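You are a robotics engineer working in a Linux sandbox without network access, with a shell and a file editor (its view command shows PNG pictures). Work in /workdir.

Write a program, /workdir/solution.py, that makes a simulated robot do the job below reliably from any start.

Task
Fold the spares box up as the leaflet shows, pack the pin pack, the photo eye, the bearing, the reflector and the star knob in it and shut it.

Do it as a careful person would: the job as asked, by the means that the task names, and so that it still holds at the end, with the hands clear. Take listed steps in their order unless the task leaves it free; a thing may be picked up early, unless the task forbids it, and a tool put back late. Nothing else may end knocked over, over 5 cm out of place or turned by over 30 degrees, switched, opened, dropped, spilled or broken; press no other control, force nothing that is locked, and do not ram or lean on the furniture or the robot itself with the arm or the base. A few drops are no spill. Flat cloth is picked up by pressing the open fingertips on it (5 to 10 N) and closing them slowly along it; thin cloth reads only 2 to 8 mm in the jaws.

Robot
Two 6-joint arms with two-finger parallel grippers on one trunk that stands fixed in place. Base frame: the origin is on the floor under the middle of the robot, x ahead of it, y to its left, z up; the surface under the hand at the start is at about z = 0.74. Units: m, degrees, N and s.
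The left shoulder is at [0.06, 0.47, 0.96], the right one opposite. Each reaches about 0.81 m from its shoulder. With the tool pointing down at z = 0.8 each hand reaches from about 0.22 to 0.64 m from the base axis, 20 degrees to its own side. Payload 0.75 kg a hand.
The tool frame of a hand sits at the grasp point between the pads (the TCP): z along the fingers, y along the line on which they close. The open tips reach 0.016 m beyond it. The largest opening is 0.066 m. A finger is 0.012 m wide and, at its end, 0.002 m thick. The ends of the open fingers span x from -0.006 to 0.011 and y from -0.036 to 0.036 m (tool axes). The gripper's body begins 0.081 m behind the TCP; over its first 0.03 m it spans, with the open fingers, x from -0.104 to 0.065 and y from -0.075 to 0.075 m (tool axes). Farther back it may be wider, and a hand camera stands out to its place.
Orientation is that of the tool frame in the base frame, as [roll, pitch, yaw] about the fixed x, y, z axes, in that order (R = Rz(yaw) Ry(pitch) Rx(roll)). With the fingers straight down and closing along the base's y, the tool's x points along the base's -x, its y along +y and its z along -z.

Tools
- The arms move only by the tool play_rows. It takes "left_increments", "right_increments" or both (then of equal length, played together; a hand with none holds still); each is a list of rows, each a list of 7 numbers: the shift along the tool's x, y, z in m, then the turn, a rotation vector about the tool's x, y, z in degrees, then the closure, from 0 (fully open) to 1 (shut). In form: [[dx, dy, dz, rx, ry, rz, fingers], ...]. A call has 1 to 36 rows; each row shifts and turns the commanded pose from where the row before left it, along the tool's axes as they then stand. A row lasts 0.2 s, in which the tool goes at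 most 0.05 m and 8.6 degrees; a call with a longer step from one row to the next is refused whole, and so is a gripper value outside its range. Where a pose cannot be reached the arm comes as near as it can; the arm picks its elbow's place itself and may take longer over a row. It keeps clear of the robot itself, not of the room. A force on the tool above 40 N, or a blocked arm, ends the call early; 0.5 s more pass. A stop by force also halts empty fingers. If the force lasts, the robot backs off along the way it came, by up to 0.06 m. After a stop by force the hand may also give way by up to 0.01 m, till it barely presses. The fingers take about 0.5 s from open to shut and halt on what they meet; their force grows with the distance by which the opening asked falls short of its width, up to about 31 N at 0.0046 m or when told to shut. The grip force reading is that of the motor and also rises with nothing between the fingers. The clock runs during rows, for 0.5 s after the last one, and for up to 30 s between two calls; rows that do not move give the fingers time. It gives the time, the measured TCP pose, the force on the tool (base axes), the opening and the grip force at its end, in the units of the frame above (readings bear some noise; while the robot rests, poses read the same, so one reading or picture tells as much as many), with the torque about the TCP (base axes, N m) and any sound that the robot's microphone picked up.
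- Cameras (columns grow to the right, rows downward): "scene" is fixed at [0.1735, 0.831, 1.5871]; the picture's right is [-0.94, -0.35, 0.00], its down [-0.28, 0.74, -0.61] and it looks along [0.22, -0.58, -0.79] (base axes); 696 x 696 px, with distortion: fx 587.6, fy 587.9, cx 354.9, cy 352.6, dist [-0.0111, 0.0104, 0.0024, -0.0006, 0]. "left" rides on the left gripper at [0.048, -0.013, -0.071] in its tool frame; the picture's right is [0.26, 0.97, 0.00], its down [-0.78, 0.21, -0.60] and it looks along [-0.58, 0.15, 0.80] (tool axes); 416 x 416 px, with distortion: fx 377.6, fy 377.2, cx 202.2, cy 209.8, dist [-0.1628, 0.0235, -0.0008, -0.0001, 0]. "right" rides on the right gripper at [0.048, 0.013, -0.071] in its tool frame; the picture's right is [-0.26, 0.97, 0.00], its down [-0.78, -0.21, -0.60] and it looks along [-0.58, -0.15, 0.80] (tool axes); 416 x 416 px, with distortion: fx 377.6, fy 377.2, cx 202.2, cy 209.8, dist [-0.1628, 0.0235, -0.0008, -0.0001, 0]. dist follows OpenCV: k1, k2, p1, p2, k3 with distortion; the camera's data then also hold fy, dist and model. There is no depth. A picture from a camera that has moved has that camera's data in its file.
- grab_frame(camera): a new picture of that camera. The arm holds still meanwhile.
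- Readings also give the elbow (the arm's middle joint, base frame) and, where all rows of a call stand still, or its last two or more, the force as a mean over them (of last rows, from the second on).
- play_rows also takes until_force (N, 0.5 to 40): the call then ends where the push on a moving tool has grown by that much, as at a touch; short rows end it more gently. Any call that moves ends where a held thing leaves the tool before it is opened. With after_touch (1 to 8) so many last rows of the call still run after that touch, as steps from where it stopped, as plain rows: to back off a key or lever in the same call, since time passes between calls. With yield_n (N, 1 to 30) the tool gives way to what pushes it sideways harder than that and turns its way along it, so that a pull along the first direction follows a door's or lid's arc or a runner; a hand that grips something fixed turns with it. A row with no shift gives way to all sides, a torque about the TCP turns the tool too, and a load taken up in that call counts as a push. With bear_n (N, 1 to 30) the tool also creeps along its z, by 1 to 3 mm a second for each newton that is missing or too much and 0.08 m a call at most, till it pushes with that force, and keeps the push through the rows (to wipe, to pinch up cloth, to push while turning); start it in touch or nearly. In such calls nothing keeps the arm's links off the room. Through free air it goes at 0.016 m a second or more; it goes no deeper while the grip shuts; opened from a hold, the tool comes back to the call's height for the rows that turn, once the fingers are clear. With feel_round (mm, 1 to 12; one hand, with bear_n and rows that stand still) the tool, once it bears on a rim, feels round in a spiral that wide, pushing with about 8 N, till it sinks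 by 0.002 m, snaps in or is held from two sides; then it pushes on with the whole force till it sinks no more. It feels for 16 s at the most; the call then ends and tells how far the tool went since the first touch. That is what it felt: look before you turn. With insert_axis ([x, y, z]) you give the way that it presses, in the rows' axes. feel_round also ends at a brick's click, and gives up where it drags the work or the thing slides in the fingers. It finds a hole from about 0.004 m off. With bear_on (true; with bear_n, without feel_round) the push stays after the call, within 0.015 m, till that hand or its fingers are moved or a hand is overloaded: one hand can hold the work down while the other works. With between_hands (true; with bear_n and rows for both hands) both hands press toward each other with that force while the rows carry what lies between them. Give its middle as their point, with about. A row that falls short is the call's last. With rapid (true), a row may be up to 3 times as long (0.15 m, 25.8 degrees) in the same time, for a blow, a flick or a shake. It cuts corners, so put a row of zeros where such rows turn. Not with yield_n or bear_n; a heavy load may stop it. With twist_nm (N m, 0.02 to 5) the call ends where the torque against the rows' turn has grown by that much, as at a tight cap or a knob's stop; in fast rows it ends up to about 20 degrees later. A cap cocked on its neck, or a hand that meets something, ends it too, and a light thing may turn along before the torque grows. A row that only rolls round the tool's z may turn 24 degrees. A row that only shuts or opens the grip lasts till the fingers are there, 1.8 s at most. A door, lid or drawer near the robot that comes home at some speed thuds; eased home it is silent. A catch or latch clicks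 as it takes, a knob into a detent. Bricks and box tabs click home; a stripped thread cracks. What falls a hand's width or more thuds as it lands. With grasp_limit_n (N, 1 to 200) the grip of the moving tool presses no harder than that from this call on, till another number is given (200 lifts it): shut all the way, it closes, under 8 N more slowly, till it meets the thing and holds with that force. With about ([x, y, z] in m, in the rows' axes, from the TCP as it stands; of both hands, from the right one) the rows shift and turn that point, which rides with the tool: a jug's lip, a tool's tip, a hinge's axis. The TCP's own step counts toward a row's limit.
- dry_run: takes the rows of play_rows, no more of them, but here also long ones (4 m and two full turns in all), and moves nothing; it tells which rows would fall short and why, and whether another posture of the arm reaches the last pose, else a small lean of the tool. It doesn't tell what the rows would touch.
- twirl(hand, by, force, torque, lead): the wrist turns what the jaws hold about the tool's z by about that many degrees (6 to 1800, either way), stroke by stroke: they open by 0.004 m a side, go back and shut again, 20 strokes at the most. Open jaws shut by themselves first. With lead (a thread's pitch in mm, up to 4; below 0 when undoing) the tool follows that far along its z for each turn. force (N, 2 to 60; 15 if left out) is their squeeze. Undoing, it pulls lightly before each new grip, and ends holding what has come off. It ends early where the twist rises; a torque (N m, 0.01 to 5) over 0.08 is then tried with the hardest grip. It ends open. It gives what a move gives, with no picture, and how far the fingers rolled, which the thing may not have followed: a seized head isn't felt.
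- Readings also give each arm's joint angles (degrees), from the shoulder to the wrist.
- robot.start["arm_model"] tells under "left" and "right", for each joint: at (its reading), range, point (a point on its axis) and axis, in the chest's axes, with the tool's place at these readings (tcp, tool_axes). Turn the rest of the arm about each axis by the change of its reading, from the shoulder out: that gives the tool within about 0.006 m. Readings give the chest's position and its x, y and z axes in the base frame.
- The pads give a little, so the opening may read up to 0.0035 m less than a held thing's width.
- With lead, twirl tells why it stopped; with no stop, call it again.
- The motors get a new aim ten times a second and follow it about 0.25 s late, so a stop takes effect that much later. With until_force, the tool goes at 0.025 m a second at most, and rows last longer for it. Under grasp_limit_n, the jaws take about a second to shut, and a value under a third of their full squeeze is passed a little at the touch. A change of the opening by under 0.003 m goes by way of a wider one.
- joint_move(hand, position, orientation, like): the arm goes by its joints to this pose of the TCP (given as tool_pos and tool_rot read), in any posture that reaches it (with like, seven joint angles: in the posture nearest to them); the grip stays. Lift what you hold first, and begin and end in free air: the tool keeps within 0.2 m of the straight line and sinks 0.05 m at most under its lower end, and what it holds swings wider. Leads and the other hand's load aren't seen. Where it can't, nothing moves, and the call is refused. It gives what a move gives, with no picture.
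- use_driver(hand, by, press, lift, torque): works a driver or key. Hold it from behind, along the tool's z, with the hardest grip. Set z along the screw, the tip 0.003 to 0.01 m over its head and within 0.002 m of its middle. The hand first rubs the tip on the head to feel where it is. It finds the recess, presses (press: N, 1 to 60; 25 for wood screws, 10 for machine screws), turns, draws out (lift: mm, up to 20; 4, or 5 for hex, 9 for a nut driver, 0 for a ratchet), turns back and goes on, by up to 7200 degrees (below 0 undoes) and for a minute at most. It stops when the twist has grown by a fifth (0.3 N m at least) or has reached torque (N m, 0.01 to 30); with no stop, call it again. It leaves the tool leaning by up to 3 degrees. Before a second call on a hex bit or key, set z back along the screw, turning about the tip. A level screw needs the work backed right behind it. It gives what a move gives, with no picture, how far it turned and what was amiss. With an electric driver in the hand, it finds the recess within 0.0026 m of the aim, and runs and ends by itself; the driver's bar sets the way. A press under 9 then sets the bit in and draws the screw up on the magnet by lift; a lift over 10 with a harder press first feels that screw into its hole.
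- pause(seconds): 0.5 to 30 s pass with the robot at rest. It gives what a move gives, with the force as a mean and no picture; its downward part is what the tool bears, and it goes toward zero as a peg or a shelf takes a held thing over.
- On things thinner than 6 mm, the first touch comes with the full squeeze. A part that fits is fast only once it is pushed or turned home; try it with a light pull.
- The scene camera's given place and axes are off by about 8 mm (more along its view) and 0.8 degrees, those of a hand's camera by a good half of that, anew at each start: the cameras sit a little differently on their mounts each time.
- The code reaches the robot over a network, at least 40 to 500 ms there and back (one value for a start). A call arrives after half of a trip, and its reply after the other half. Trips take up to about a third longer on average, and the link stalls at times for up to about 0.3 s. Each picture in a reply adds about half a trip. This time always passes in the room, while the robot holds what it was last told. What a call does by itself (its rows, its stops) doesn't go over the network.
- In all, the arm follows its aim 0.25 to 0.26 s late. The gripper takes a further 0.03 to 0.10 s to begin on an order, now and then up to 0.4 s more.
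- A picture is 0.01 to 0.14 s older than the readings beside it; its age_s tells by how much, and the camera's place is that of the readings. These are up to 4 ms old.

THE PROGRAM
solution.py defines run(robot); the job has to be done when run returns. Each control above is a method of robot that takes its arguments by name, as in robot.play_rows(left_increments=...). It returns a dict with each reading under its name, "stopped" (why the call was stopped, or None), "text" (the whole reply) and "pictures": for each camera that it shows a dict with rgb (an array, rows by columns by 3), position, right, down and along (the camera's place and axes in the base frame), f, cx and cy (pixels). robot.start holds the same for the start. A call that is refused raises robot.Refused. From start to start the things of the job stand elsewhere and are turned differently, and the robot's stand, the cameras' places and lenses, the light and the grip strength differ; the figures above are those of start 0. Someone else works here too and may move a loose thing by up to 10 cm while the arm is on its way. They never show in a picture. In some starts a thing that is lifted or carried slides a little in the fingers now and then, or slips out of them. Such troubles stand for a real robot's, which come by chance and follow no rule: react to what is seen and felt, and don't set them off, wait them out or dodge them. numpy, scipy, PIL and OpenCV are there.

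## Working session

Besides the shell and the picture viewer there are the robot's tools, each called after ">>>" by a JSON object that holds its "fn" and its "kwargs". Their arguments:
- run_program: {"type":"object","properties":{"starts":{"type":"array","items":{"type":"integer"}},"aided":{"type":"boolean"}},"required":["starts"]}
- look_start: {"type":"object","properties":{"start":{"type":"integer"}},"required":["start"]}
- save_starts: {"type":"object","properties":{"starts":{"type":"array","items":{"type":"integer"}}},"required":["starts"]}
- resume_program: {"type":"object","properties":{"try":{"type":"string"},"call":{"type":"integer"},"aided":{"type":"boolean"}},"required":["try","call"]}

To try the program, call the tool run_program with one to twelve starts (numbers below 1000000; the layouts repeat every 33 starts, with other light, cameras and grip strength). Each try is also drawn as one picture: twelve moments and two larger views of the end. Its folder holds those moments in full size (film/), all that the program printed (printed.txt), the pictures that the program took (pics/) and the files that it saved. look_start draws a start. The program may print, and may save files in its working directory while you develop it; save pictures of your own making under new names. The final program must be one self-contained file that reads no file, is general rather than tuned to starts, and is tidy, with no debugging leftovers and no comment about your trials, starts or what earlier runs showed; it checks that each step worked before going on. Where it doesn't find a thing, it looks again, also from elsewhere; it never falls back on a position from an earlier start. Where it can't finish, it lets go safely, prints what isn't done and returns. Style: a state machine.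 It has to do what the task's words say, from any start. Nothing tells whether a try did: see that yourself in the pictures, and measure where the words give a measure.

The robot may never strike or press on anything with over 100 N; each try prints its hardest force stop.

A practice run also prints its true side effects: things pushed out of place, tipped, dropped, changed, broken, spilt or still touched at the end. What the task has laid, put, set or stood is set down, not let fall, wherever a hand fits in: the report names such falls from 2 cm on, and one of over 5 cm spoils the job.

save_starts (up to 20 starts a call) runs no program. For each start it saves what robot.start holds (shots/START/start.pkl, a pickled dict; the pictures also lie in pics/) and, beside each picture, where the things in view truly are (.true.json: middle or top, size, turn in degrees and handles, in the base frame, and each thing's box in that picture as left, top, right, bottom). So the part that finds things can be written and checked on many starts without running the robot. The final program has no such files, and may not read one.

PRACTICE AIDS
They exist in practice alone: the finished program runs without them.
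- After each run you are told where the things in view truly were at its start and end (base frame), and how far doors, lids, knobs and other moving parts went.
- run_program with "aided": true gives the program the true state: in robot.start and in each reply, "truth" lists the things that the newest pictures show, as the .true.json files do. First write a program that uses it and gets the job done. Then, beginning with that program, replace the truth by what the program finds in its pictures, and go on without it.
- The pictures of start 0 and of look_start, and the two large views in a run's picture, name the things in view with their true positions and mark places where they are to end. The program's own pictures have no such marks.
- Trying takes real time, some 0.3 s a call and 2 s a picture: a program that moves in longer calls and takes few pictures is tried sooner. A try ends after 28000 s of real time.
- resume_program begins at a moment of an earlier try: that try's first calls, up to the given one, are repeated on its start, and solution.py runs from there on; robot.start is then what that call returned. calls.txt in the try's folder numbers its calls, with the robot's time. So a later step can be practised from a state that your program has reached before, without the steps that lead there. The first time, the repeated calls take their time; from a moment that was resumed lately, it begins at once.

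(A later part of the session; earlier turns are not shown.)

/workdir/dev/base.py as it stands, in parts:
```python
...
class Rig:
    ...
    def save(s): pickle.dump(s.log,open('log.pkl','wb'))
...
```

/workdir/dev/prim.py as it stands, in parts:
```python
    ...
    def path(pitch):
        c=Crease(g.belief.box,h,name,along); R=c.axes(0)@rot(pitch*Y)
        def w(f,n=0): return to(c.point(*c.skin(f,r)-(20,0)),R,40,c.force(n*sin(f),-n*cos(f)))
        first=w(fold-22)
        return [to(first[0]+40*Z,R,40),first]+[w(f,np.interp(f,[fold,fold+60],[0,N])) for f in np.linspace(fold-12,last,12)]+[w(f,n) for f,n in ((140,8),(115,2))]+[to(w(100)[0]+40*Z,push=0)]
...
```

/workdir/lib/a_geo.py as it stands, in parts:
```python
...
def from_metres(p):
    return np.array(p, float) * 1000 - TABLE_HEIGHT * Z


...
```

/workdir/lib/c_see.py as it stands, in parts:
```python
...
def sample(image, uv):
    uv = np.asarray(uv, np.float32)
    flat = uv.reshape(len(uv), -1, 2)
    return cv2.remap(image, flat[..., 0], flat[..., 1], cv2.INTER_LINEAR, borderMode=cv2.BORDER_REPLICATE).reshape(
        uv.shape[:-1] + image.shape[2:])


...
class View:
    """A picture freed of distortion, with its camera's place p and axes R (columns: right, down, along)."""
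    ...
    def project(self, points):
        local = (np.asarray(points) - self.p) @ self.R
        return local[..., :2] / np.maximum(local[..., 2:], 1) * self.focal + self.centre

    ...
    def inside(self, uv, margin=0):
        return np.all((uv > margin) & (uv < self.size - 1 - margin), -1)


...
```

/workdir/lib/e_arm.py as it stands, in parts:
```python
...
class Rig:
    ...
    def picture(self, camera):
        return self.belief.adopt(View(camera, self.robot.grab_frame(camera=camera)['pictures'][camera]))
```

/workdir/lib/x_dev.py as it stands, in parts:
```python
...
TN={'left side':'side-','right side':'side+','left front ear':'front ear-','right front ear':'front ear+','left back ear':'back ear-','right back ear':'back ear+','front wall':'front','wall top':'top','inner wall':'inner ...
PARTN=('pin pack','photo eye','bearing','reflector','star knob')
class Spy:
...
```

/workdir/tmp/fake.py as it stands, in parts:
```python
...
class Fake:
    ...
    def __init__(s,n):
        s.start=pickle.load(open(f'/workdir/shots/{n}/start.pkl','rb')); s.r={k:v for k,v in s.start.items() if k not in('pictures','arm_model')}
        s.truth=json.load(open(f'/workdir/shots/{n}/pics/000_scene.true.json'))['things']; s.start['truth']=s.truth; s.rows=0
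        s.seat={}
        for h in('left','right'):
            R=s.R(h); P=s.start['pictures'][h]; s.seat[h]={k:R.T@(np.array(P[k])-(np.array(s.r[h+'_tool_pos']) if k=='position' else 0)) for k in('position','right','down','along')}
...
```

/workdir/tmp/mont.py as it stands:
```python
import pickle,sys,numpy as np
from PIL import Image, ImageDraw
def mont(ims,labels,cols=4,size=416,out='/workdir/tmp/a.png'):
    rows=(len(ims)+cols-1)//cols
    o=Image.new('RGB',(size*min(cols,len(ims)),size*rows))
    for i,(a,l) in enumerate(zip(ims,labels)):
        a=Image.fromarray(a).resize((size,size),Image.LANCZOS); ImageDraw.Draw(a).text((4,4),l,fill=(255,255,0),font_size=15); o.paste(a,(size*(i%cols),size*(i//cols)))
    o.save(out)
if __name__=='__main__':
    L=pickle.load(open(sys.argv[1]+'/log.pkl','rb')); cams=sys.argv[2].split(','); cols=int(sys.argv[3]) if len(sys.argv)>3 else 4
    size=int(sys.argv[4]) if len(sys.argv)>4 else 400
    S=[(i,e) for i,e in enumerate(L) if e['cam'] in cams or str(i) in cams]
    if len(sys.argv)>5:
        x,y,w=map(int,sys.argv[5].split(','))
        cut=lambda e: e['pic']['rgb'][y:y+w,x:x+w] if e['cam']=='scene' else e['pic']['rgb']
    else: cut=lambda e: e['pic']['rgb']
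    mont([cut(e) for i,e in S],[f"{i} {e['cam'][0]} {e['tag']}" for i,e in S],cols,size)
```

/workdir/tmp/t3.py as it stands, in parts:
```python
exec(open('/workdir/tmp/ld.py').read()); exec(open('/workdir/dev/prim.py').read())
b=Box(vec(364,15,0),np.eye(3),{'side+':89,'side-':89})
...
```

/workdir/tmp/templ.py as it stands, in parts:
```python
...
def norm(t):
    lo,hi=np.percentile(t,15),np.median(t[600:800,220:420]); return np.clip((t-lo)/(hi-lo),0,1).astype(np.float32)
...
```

```bash
cd /workdir; python - <<'E'
import sys; sys.path.insert(0,'tmp')
from mont import *
ims=[np.array(Image.open(f'shots/{n}/pics/000_scene.png').convert('RGB')) for n in (1,2,4,6,8,10,12,14,17,20,23,25)]
mont(ims,[str(n) for n in (1,2,4,6,8,10,12,14,17,20,23,25)],4,480)
E
```

```text
(no output)
```

View /workdir/tmp/a.png

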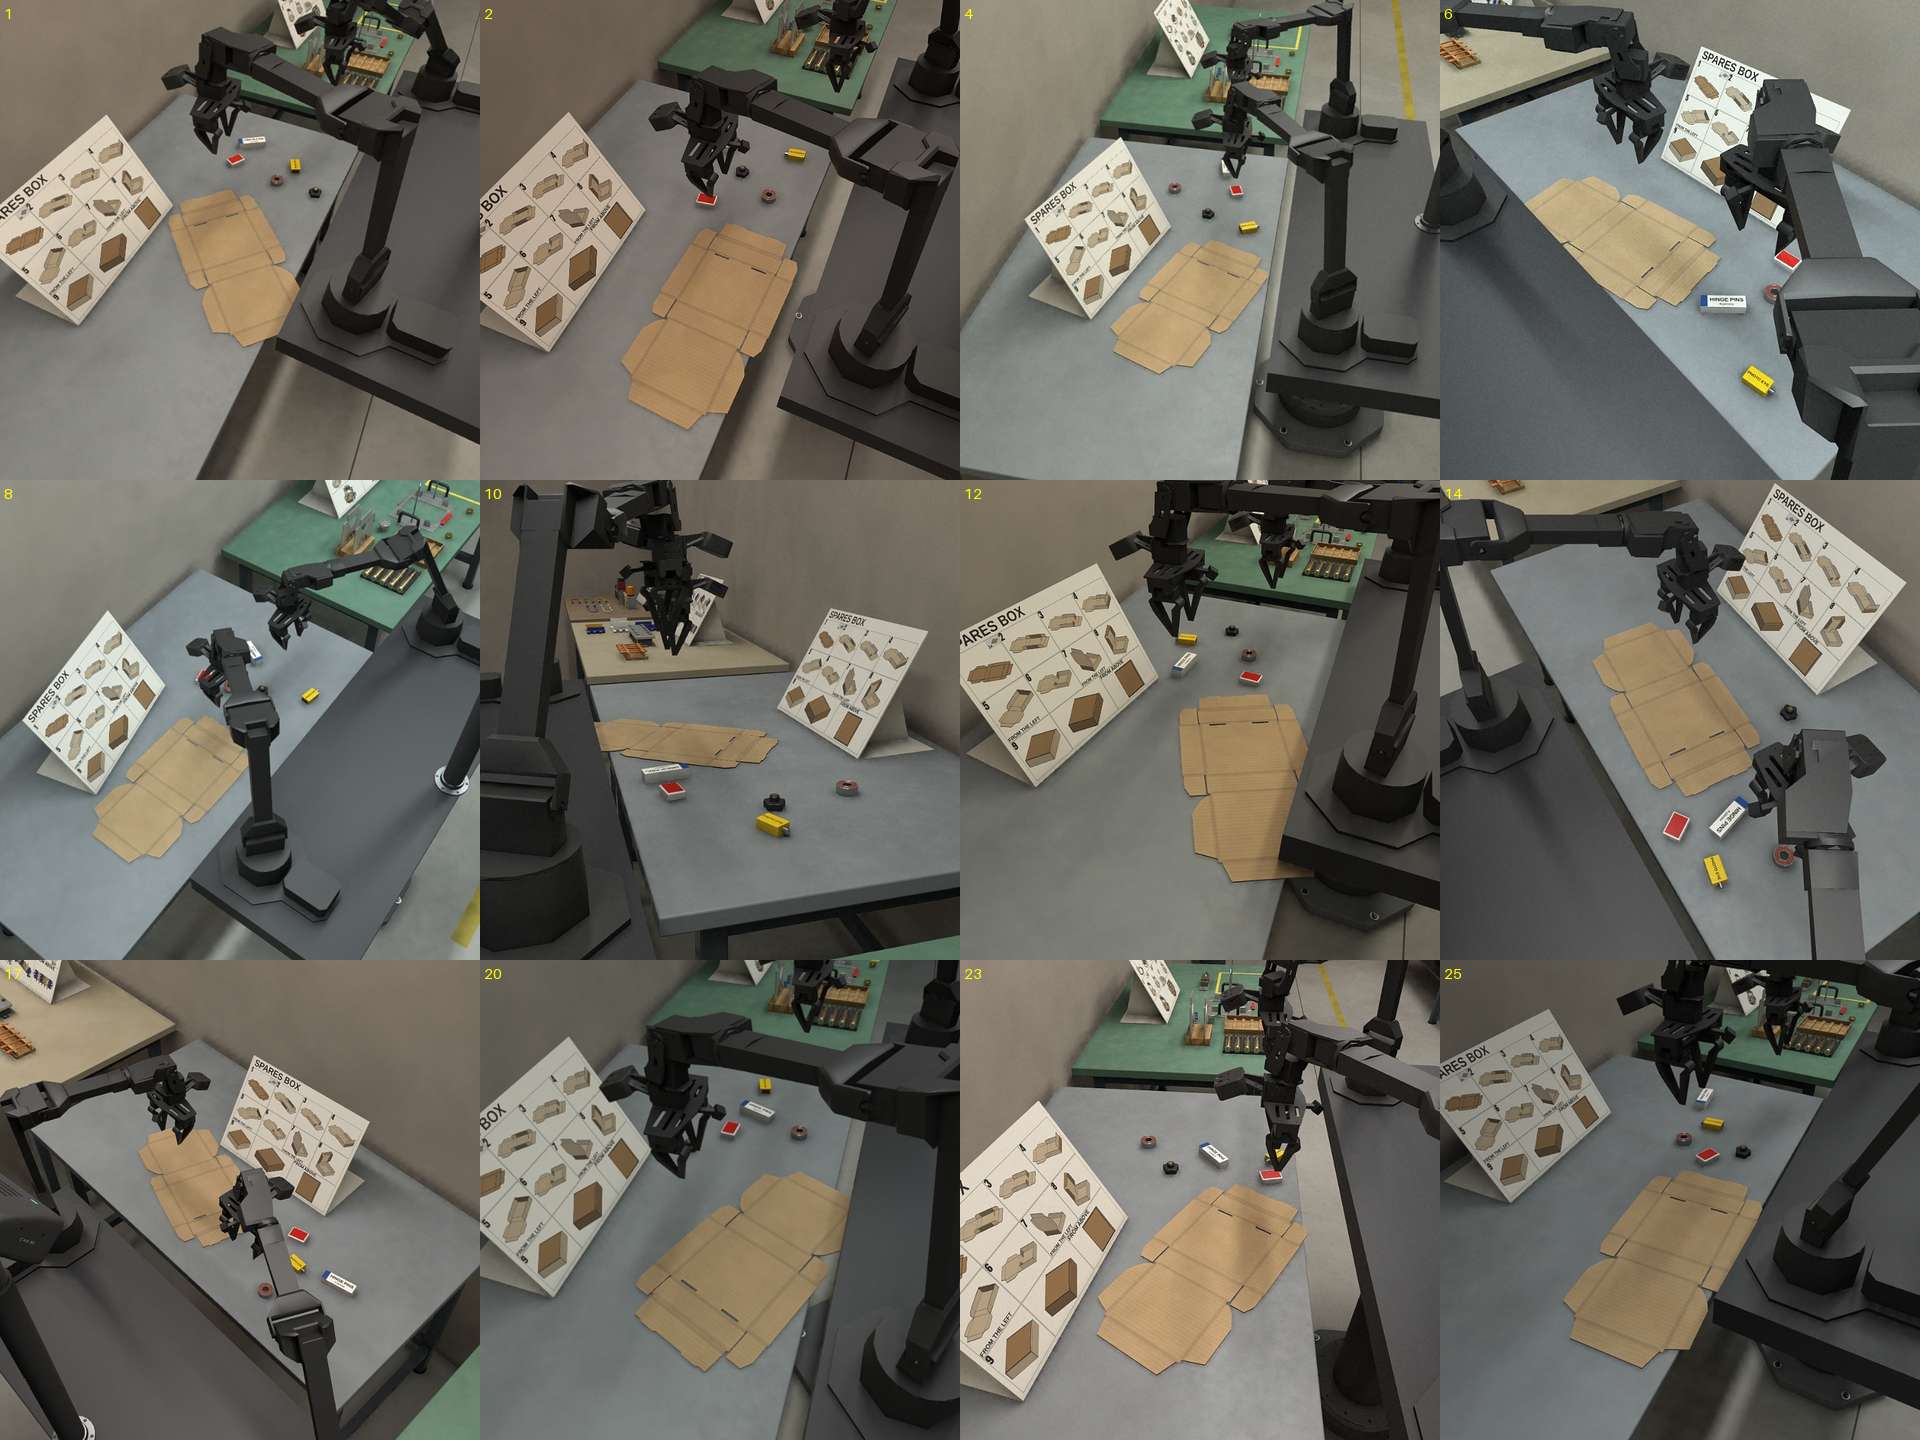

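```bash
cd /workdir; cat > tmp/top.py <<'E'
exec(open('/workdir/tmp/ld.py').read())
def top(n,res=3.6):
    s=pickle.load(open(f'/workdir/shots/{n}/start.pkl','rb')); v=View('scene',s['pictures']['scene'])
    xs,ys=np.arange(850,100,-res),np.arange(750,-550,-res)
    P=np.stack([*np.meshgrid(xs,ys,indexing='ij'),np.zeros((len(xs),len(ys)))],-1)
    uv=v.project(P); im=sample(v.rgb,uv); im[~v.inside(uv)]=0; im=np.ascontiguousarray(im)
    px=lambda x,y:(int((750-y)/res),int((850-x)/res))
    for x in (220,600): cv2.line(im,px(x,750),px(x,-550),(0,255,255),1)
    for y in (-350,0): cv2.line(im,px(850,y),px(100,y),(0,255,255),1)
    cv2.putText(im,str(n),(3,18),0,0.6,(255,255,0),2)
    return im
ims=[top(n) for n in range(33)]; ims+=[ims[0]*0]*2
Image.fromarray(np.vstack([np.hstack(ims[i:i+5]) for i in range(0,35,5)])).save('/workdir/tmp/a.png')
E
python tmp/top.py
```

```text
(no output)
```

View /workdir/tmp/a.png

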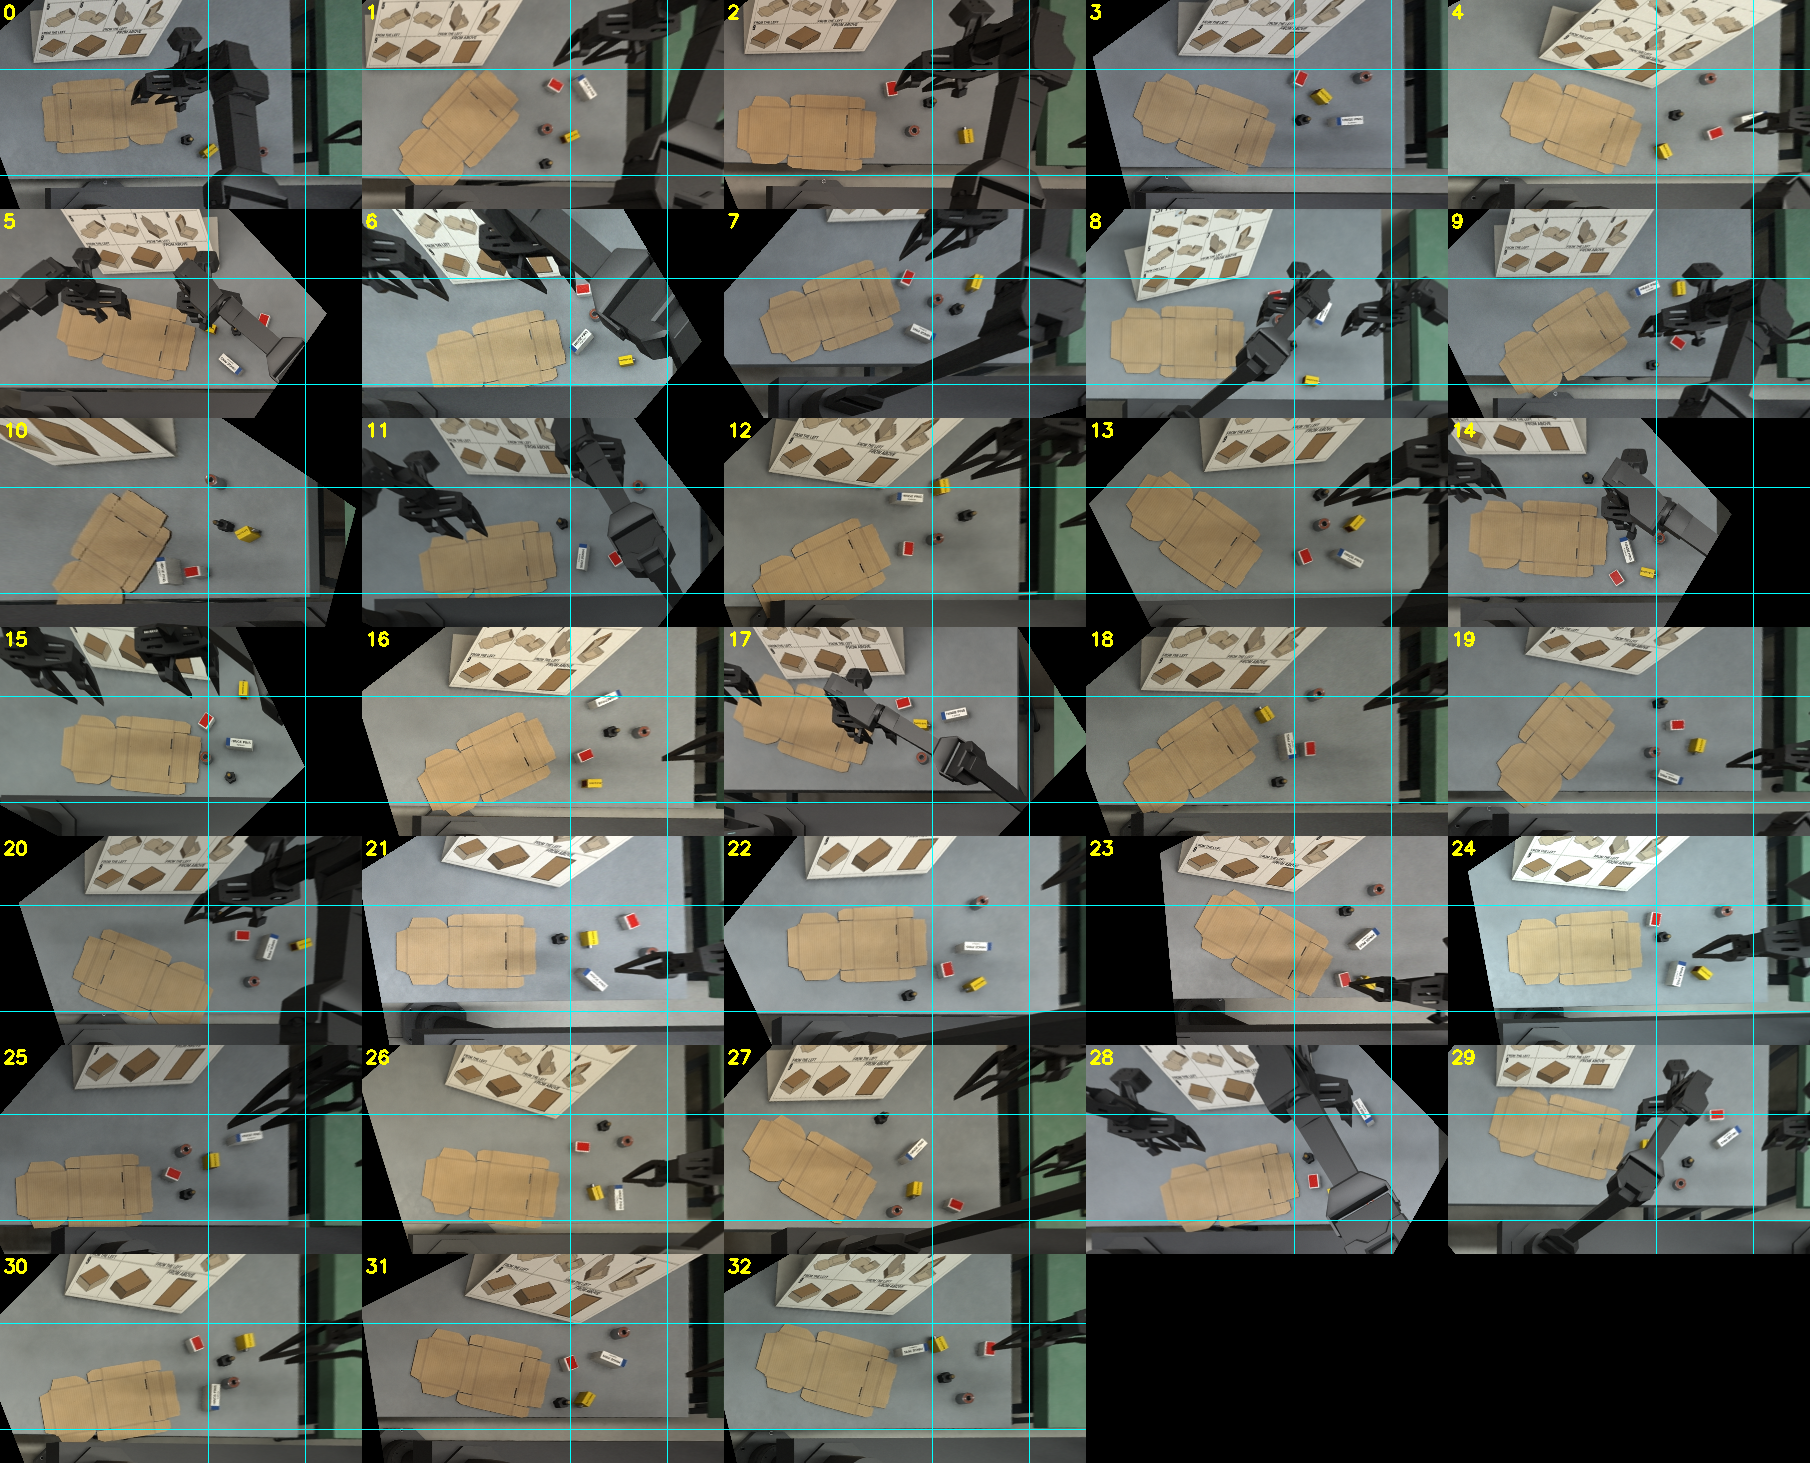

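```bash
cd /workdir; cat > tmp/crops.py <<'E'
exec(open('/workdir/tmp/ld.py').read())
import json
rows=[]
for name in ('pin pack','photo eye','bearing','reflector','star knob'):
    r=[]
    for cam in ('scene','right'):
        k=0
        for n in range(40):
            T={t['name']:t for t in json.load(open(f'shots/{n}/pics/000_{cam}.true.json'))['things']}
            if name not in T or (cam=='scene' and n not in (1,4,6,8,10,14,17,24,25,29,22)): continue
            s=pickle.load(open(f'shots/{n}/start.pkl','rb')); v=View(cam,s['pictures'][cam]); c=from_metres(T[name]['centre']); uv=v.project(c)
            if not v.inside(uv,15) or (cam=='right' and uv[1]>230): continue
            h=60*v.focal[0]/np.linalg.norm(c-v.p); g=np.stack(np.meshgrid(*[np.linspace(-h,h,120)]*2),-1)+uv
            im=np.ascontiguousarray(sample(v.rgb,g)); cv2.putText(im,str(n),(2,12),0,0.45,(255,255,0),1); r.append(im); k+=1
            if k==(9 if cam=='scene' else 5): break
    r+= [r[0]*0]*(14-len(r)); rows.append(np.hstack(r))
L=pickle.load(open('runs/058_start31/log.pkl','rb'))
ims=[cv2.resize(e['pic']['rgb'],(336,336)) for e in L if e['cam']=='right'][1:6]
rows.append(np.hstack(ims))
Image.fromarray(np.vstack(rows)).save('tmp/a.png')
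E
python tmp/crops.py
```

```text
(no output)
```

View /workdir/tmp/a.png

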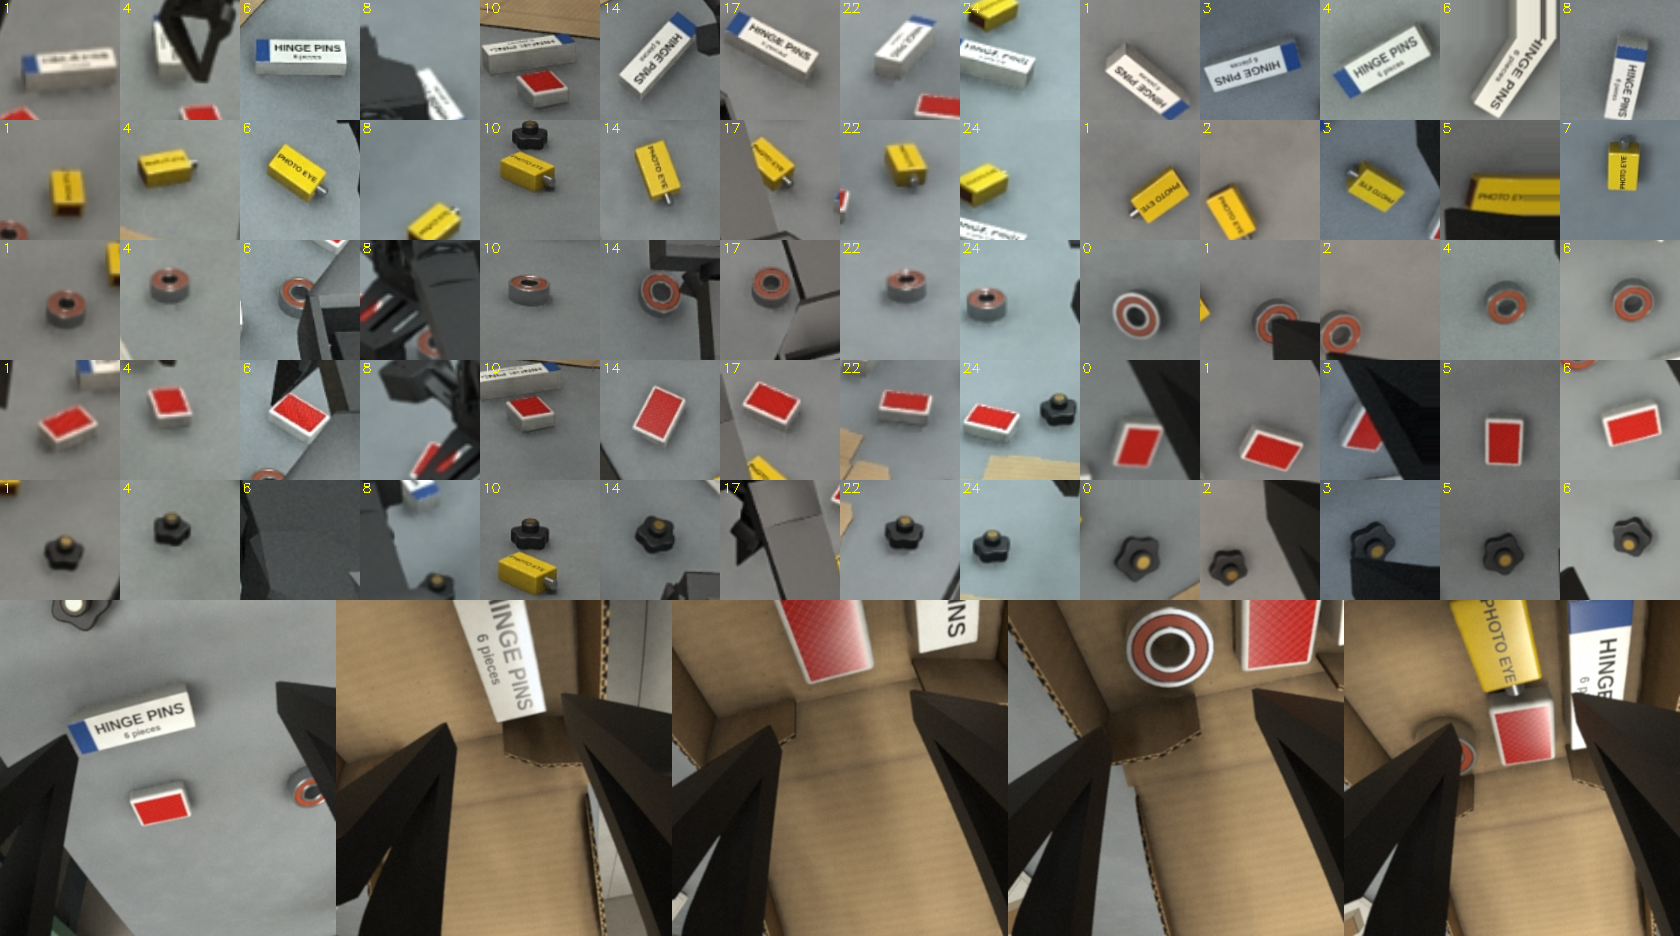

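```bash
cd /workdir && ls . lib dev tmp && wc -l lib/* dev/prim.py && cat mk && cat lib/a_geo.py lib/b_box.py
```

```text
.:
__pycache__
dev
lib
mk
pics
runs
shots
solution.py
start0
tmp

dev:
base.py
e1.py
e10.py
e11.py
e12.py
e13.py
e14.py
e15.py
e16.py
e17.py
e18.py
e19.py
e2.py
e20.py
e21.py
e22.py
e23.py
e24.py
e25.py
e26.py
e27.py
e28.py
e29.py
e3.py
e30.py
e31.py
e32.py
e33.py
e4.py
e5.py
e6.py
e7.py
e8.py
e9.py
kin.py
prim.py

lib:
a_geo.py
b_box.py
c_see.py
d_est.py
e_arm.py
f_fold.py
x_dev.py

tmp:
a.png
crops.py
fake.py
geo.py
h1.pkl
h1.py
h2.py
h3.py
h4.py
h5.py
h6.py
id.py
id2.py
id3.py
id4.py
lay.py
ld.py
mont.py
rect.py
sheet0.png
sheet18.png
sheet27.png
sheet9.png
survey.py
t2.py
t3.py
t4.py
templ.npy
templ.py
top.py
  117 lib/a_geo.py
   84 lib/b_box.py
  157 lib/c_see.py
  163 lib/d_est.py
  181 lib/e_arm.py
   55 lib/f_fold.py
   75 lib/x_dev.py
  271 dev/prim.py
 1103 total
#!/bin/bash
cd /workdir; cat lib/[a-w]_*.py lib/x_dev.py dev/prim.py dev/$1 > solution.py
if [ -n "$2" ]; then echo "RESUME='$(base64 -w0 runs/$2.pkl)'" >> solution.py; else echo "RESUME=None" >> solution.py; fi
python -c "import ast;ast.parse(open('solution.py').read())"
import copy

import cv2
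import numpy as np
from scipy.spatial.transform import Rotation

# Lengths are in millimetres and angles in degrees; heights count from the table top.
TABLE_HEIGHT = 740.0
X, Y, Z = np.eye(3)


# ---------------------------------------------------------------- geometry

def vec(*values):
    return np.array(values, float)


def unit(v):
    return np.asarray(v, float) / np.linalg.norm(v)


def rot(v):
    """The rotation matrix of a rotation vector."""
    return cv2.Rodrigues(np.radians(np.asarray(v, float)))[0]


def rotvec(R):
    return Rotation.from_matrix(R).as_rotvec(degrees=True)


def heading(a):
    return vec(np.cos(np.radians(a)), np.sin(np.radians(a)), 0)


def bearing(v):
    return np.degrees(np.arctan2(v[1], v[0]))


def wrap(a, period=360):
    return (a + period / 2) % period - period / 2


def sin(a):
    return np.sin(np.radians(a))


def cos(a):
    return np.cos(np.radians(a))


def from_metres(p):
    return np.array(p, float) * 1000 - TABLE_HEIGHT * Z


def to_metres(p):
    return [float(v) for v in (p + TABLE_HEIGHT * Z) / 1000]


def tool(yaw, lean=0, towards=0):
    """Fingers down with the hand camera looking towards the heading yaw; the tips then swing by lean towards a heading."""
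    return rot(-lean * heading(towards + 90)) @ rot(yaw * Z) @ np.diag([-1., 1, -1])


# ---------------------------------------------------------------- arm kinematics (poses are those of the fingertips)

HANDS = ('left', 'right')
MIRROR = {'left': -1, 'right': 1}
SHOULDER = {'left': vec(60, 470, 220), 'right': vec(60, -470, 220)}
UPPER_ARM, FOREARM, HAND_LENGTH, BEND = 305.9, 300.0, 215.7, 11.31
TIP_BEYOND_TCP = 16.0


def chain(hand, q):
    """Points on the six joint axes, the axes, and the pose of the fingertips."""
    m = MIRROR[hand]
    waist = rot(m * q[0] * Z)
    fore = waist @ rot((q[1] + q[2]) * Y)
    rolled = fore @ rot(m * q[3] * Z)
    R = rolled @ rot(q[4] * Y) @ rot(m * q[5] * Z)
    elbow = SHOULDER[hand] + UPPER_ARM * (waist @ rot((q[1] + BEND) * Y))[:, 2]
    wrist = elbow + FOREARM * fore[:, 2]
    points = np.array([SHOULDER[hand], SHOULDER[hand], elbow, wrist, wrist, wrist])
    axes = np.array([m * Z, waist[:, 1], waist[:, 1], m * fore[:, 2], rolled[:, 1], m * R[:, 2]])
    return points, axes, wrist + HAND_LENGTH * R[:, 2], R


def forward(hand, q):
    return chain(hand, q)[2:]


def jacobian(hand, q):
    """Shift of the tips (mm) and turn of the hand (degrees) for one degree of each joint."""
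    points, axes, p, _ = chain(hand, q)
    return np.radians(np.cross(axes, p - points)).T, axes.T


def inverse(hand, p, R):
    """The six joint angles of a pose, or None beyond the arm's length."""
    m = MIRROR[hand]
    w = p - HAND_LENGTH * R[:, 2] - SHOULDER[hand]
    d = np.linalg.norm(w)
    if d > UPPER_ARM + FOREARM - 0.1:
        return None
    slope = np.degrees(np.arccos(w[2] / d))
    a = slope - np.degrees(np.arccos((UPPER_ARM ** 2 + d * d - FOREARM ** 2) / (2 * UPPER_ARM * d)))
    b = slope + np.degrees(np.arccos((FOREARM ** 2 + d * d - UPPER_ARM ** 2) / (2 * FOREARM * d)))
    M = (rot(bearing(w) * Z) @ rot(b * Y)).T @ R
    return vec(m * bearing(w), a - BEND, b - a + BEND, m * bearing(M[:, 2]),
               np.degrees(np.arccos(np.clip(M[2, 2], -1, 1))), m * bearing([-M[2, 0], M[2, 1]]))


def room(hand, p, R):
    """How many degrees a pose leaves before the nearest joint limit or straight joint (below 0: out of reach)."""
    q = inverse(hand, p, R)
    if q is None:
        return -np.linalg.norm(p - HAND_LENGTH * R[:, 2] - SHOULDER[hand]) + UPPER_ARM + FOREARM - 10
    return min((q - vec(-175, -104, 20, -175, 6, -175)).min(), (vec(175, 70, 178, 175, 126, 175) - q).min())


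# ---------------------------------------------------------------- the box

CARD = 3.0


def both_ways(half):
    """An outline from its half on the +x side."""
    return half + [(-x, y) for x, y in reversed(half)]


def box_panels():
    """Each panel of the flat blank: its parent, a point of its crease, the way out from the crease, its outline.

    The base is centred on the origin and +y points to the lid. Names end in + or - by their side of the x axis.
    """
    panels = {
        'base': (None, (0, 0), (0, 0), both_ways([(86.5, -79), (86.5, 79)])),
        'front': ('base', (0, -79), (0, -1), both_ways([(87.2, -126.3), (87.2, -84), (86, -79)])),
        'top': ('front', (0, -124), (0, -1), both_ways([(83.3, -131), (83.3, -124)])),
        'inner': ('top', (0, -131), (0, -1), both_ways([(80.2, -175), (83.5, -131)])),
        'back': ('base', (0, 79), (0, 1), both_ways([(85.7, 79), (85.7, 124)])),
        'lid': ('back', (0, 124), (0, 1), both_ways([(82.5, 124), (82.5, 272.5)])),
        'flap': ('lid', (0, 272.5), (0, 1), both_ways([(77, 272.5), (65.5, 310)])),
    }
    paired = {
        'side': ('base', (86.5, 0), (1, 0), [(86.5, -76), (131.5, -76), (131.5, 76), (86.5, 76)]),
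        'front ear': ('side', (109, -76), (0, -1), [(88.5, -136), (119.5, -136), (129.5, -115), (129.5, -76), (88.5, -76)]),
        'back ear': ('side', (109, 76), (0, 1), [(88.5, 76), (129.5, 76), (129.5, 109), (119, 129), (88.5, 129)]),
        'wing': ('lid', (82.5, 200), (1, 0), [(82.5, 130), (94, 135), (103, 145), (119, 172), (119, 252), (82.5, 267)]),
    }
    for sign, mark in ((1, '+'), (-1, '-')):
        for name, (parent, at, out, outline) in paired.items():
            panels[name + mark] = (parent + mark if parent in paired else parent, (sign * at[0], at[1]),
                                   (sign * out[0], out[1]), [(sign * x, y) for x, y in outline][::sign])
    return panels


PANELS = box_panels()
NAMES = list(PANELS)
CREASES = NAMES[1:]


def carried_by(name):
    """The creases between the base and a panel."""
    return [] if name == 'base' else [name] + carried_by(PANELS[name][0])


class Box:
    """Where the box stands (p: the middle of the base's underside, R: its axes) and how far each crease is folded."""

    def __init__(self, p, R, fold=None):
        self.p, self.R = np.array(p, float), np.array(R, float)
        self.fold = {**dict.fromkeys(CREASES, 0.0), **(fold or {})}

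    def but(self, fold=None):
        return Box(self.p, self.R, {**self.fold, **(fold or {})})

    @property
    def yaw(self):
        return bearing(self.R[:, 0])

    def at(self, x, y, z=0):
        return self.p + self.R @ vec(x, y, z)

    def local(self, point):
        return (point - self.p) @ self.R

    def frames(self):
        """For each panel the turn and shift that take the flat blank's middle plane to its place."""
        frames = {'base': (self.R, self.at(0, 0, CARD / 2))}
        for name in CREASES:
            parent, at, out, _ = PANELS[name]
            R, t = frames[parent]
            turn = rot(self.fold[name] * vec(out[1], -out[0], 0))
            at = vec(*at, 0)
            frames[name] = R @ turn, t + R @ (at - turn @ at)
        return frames

    def on(self, name, x, y, z=0):
        """A point of the flat blank (z from its middle plane) as it now lies with its panel."""
        R, t = self.frames()[name]
        return t + R @ vec(x, y, z)
```

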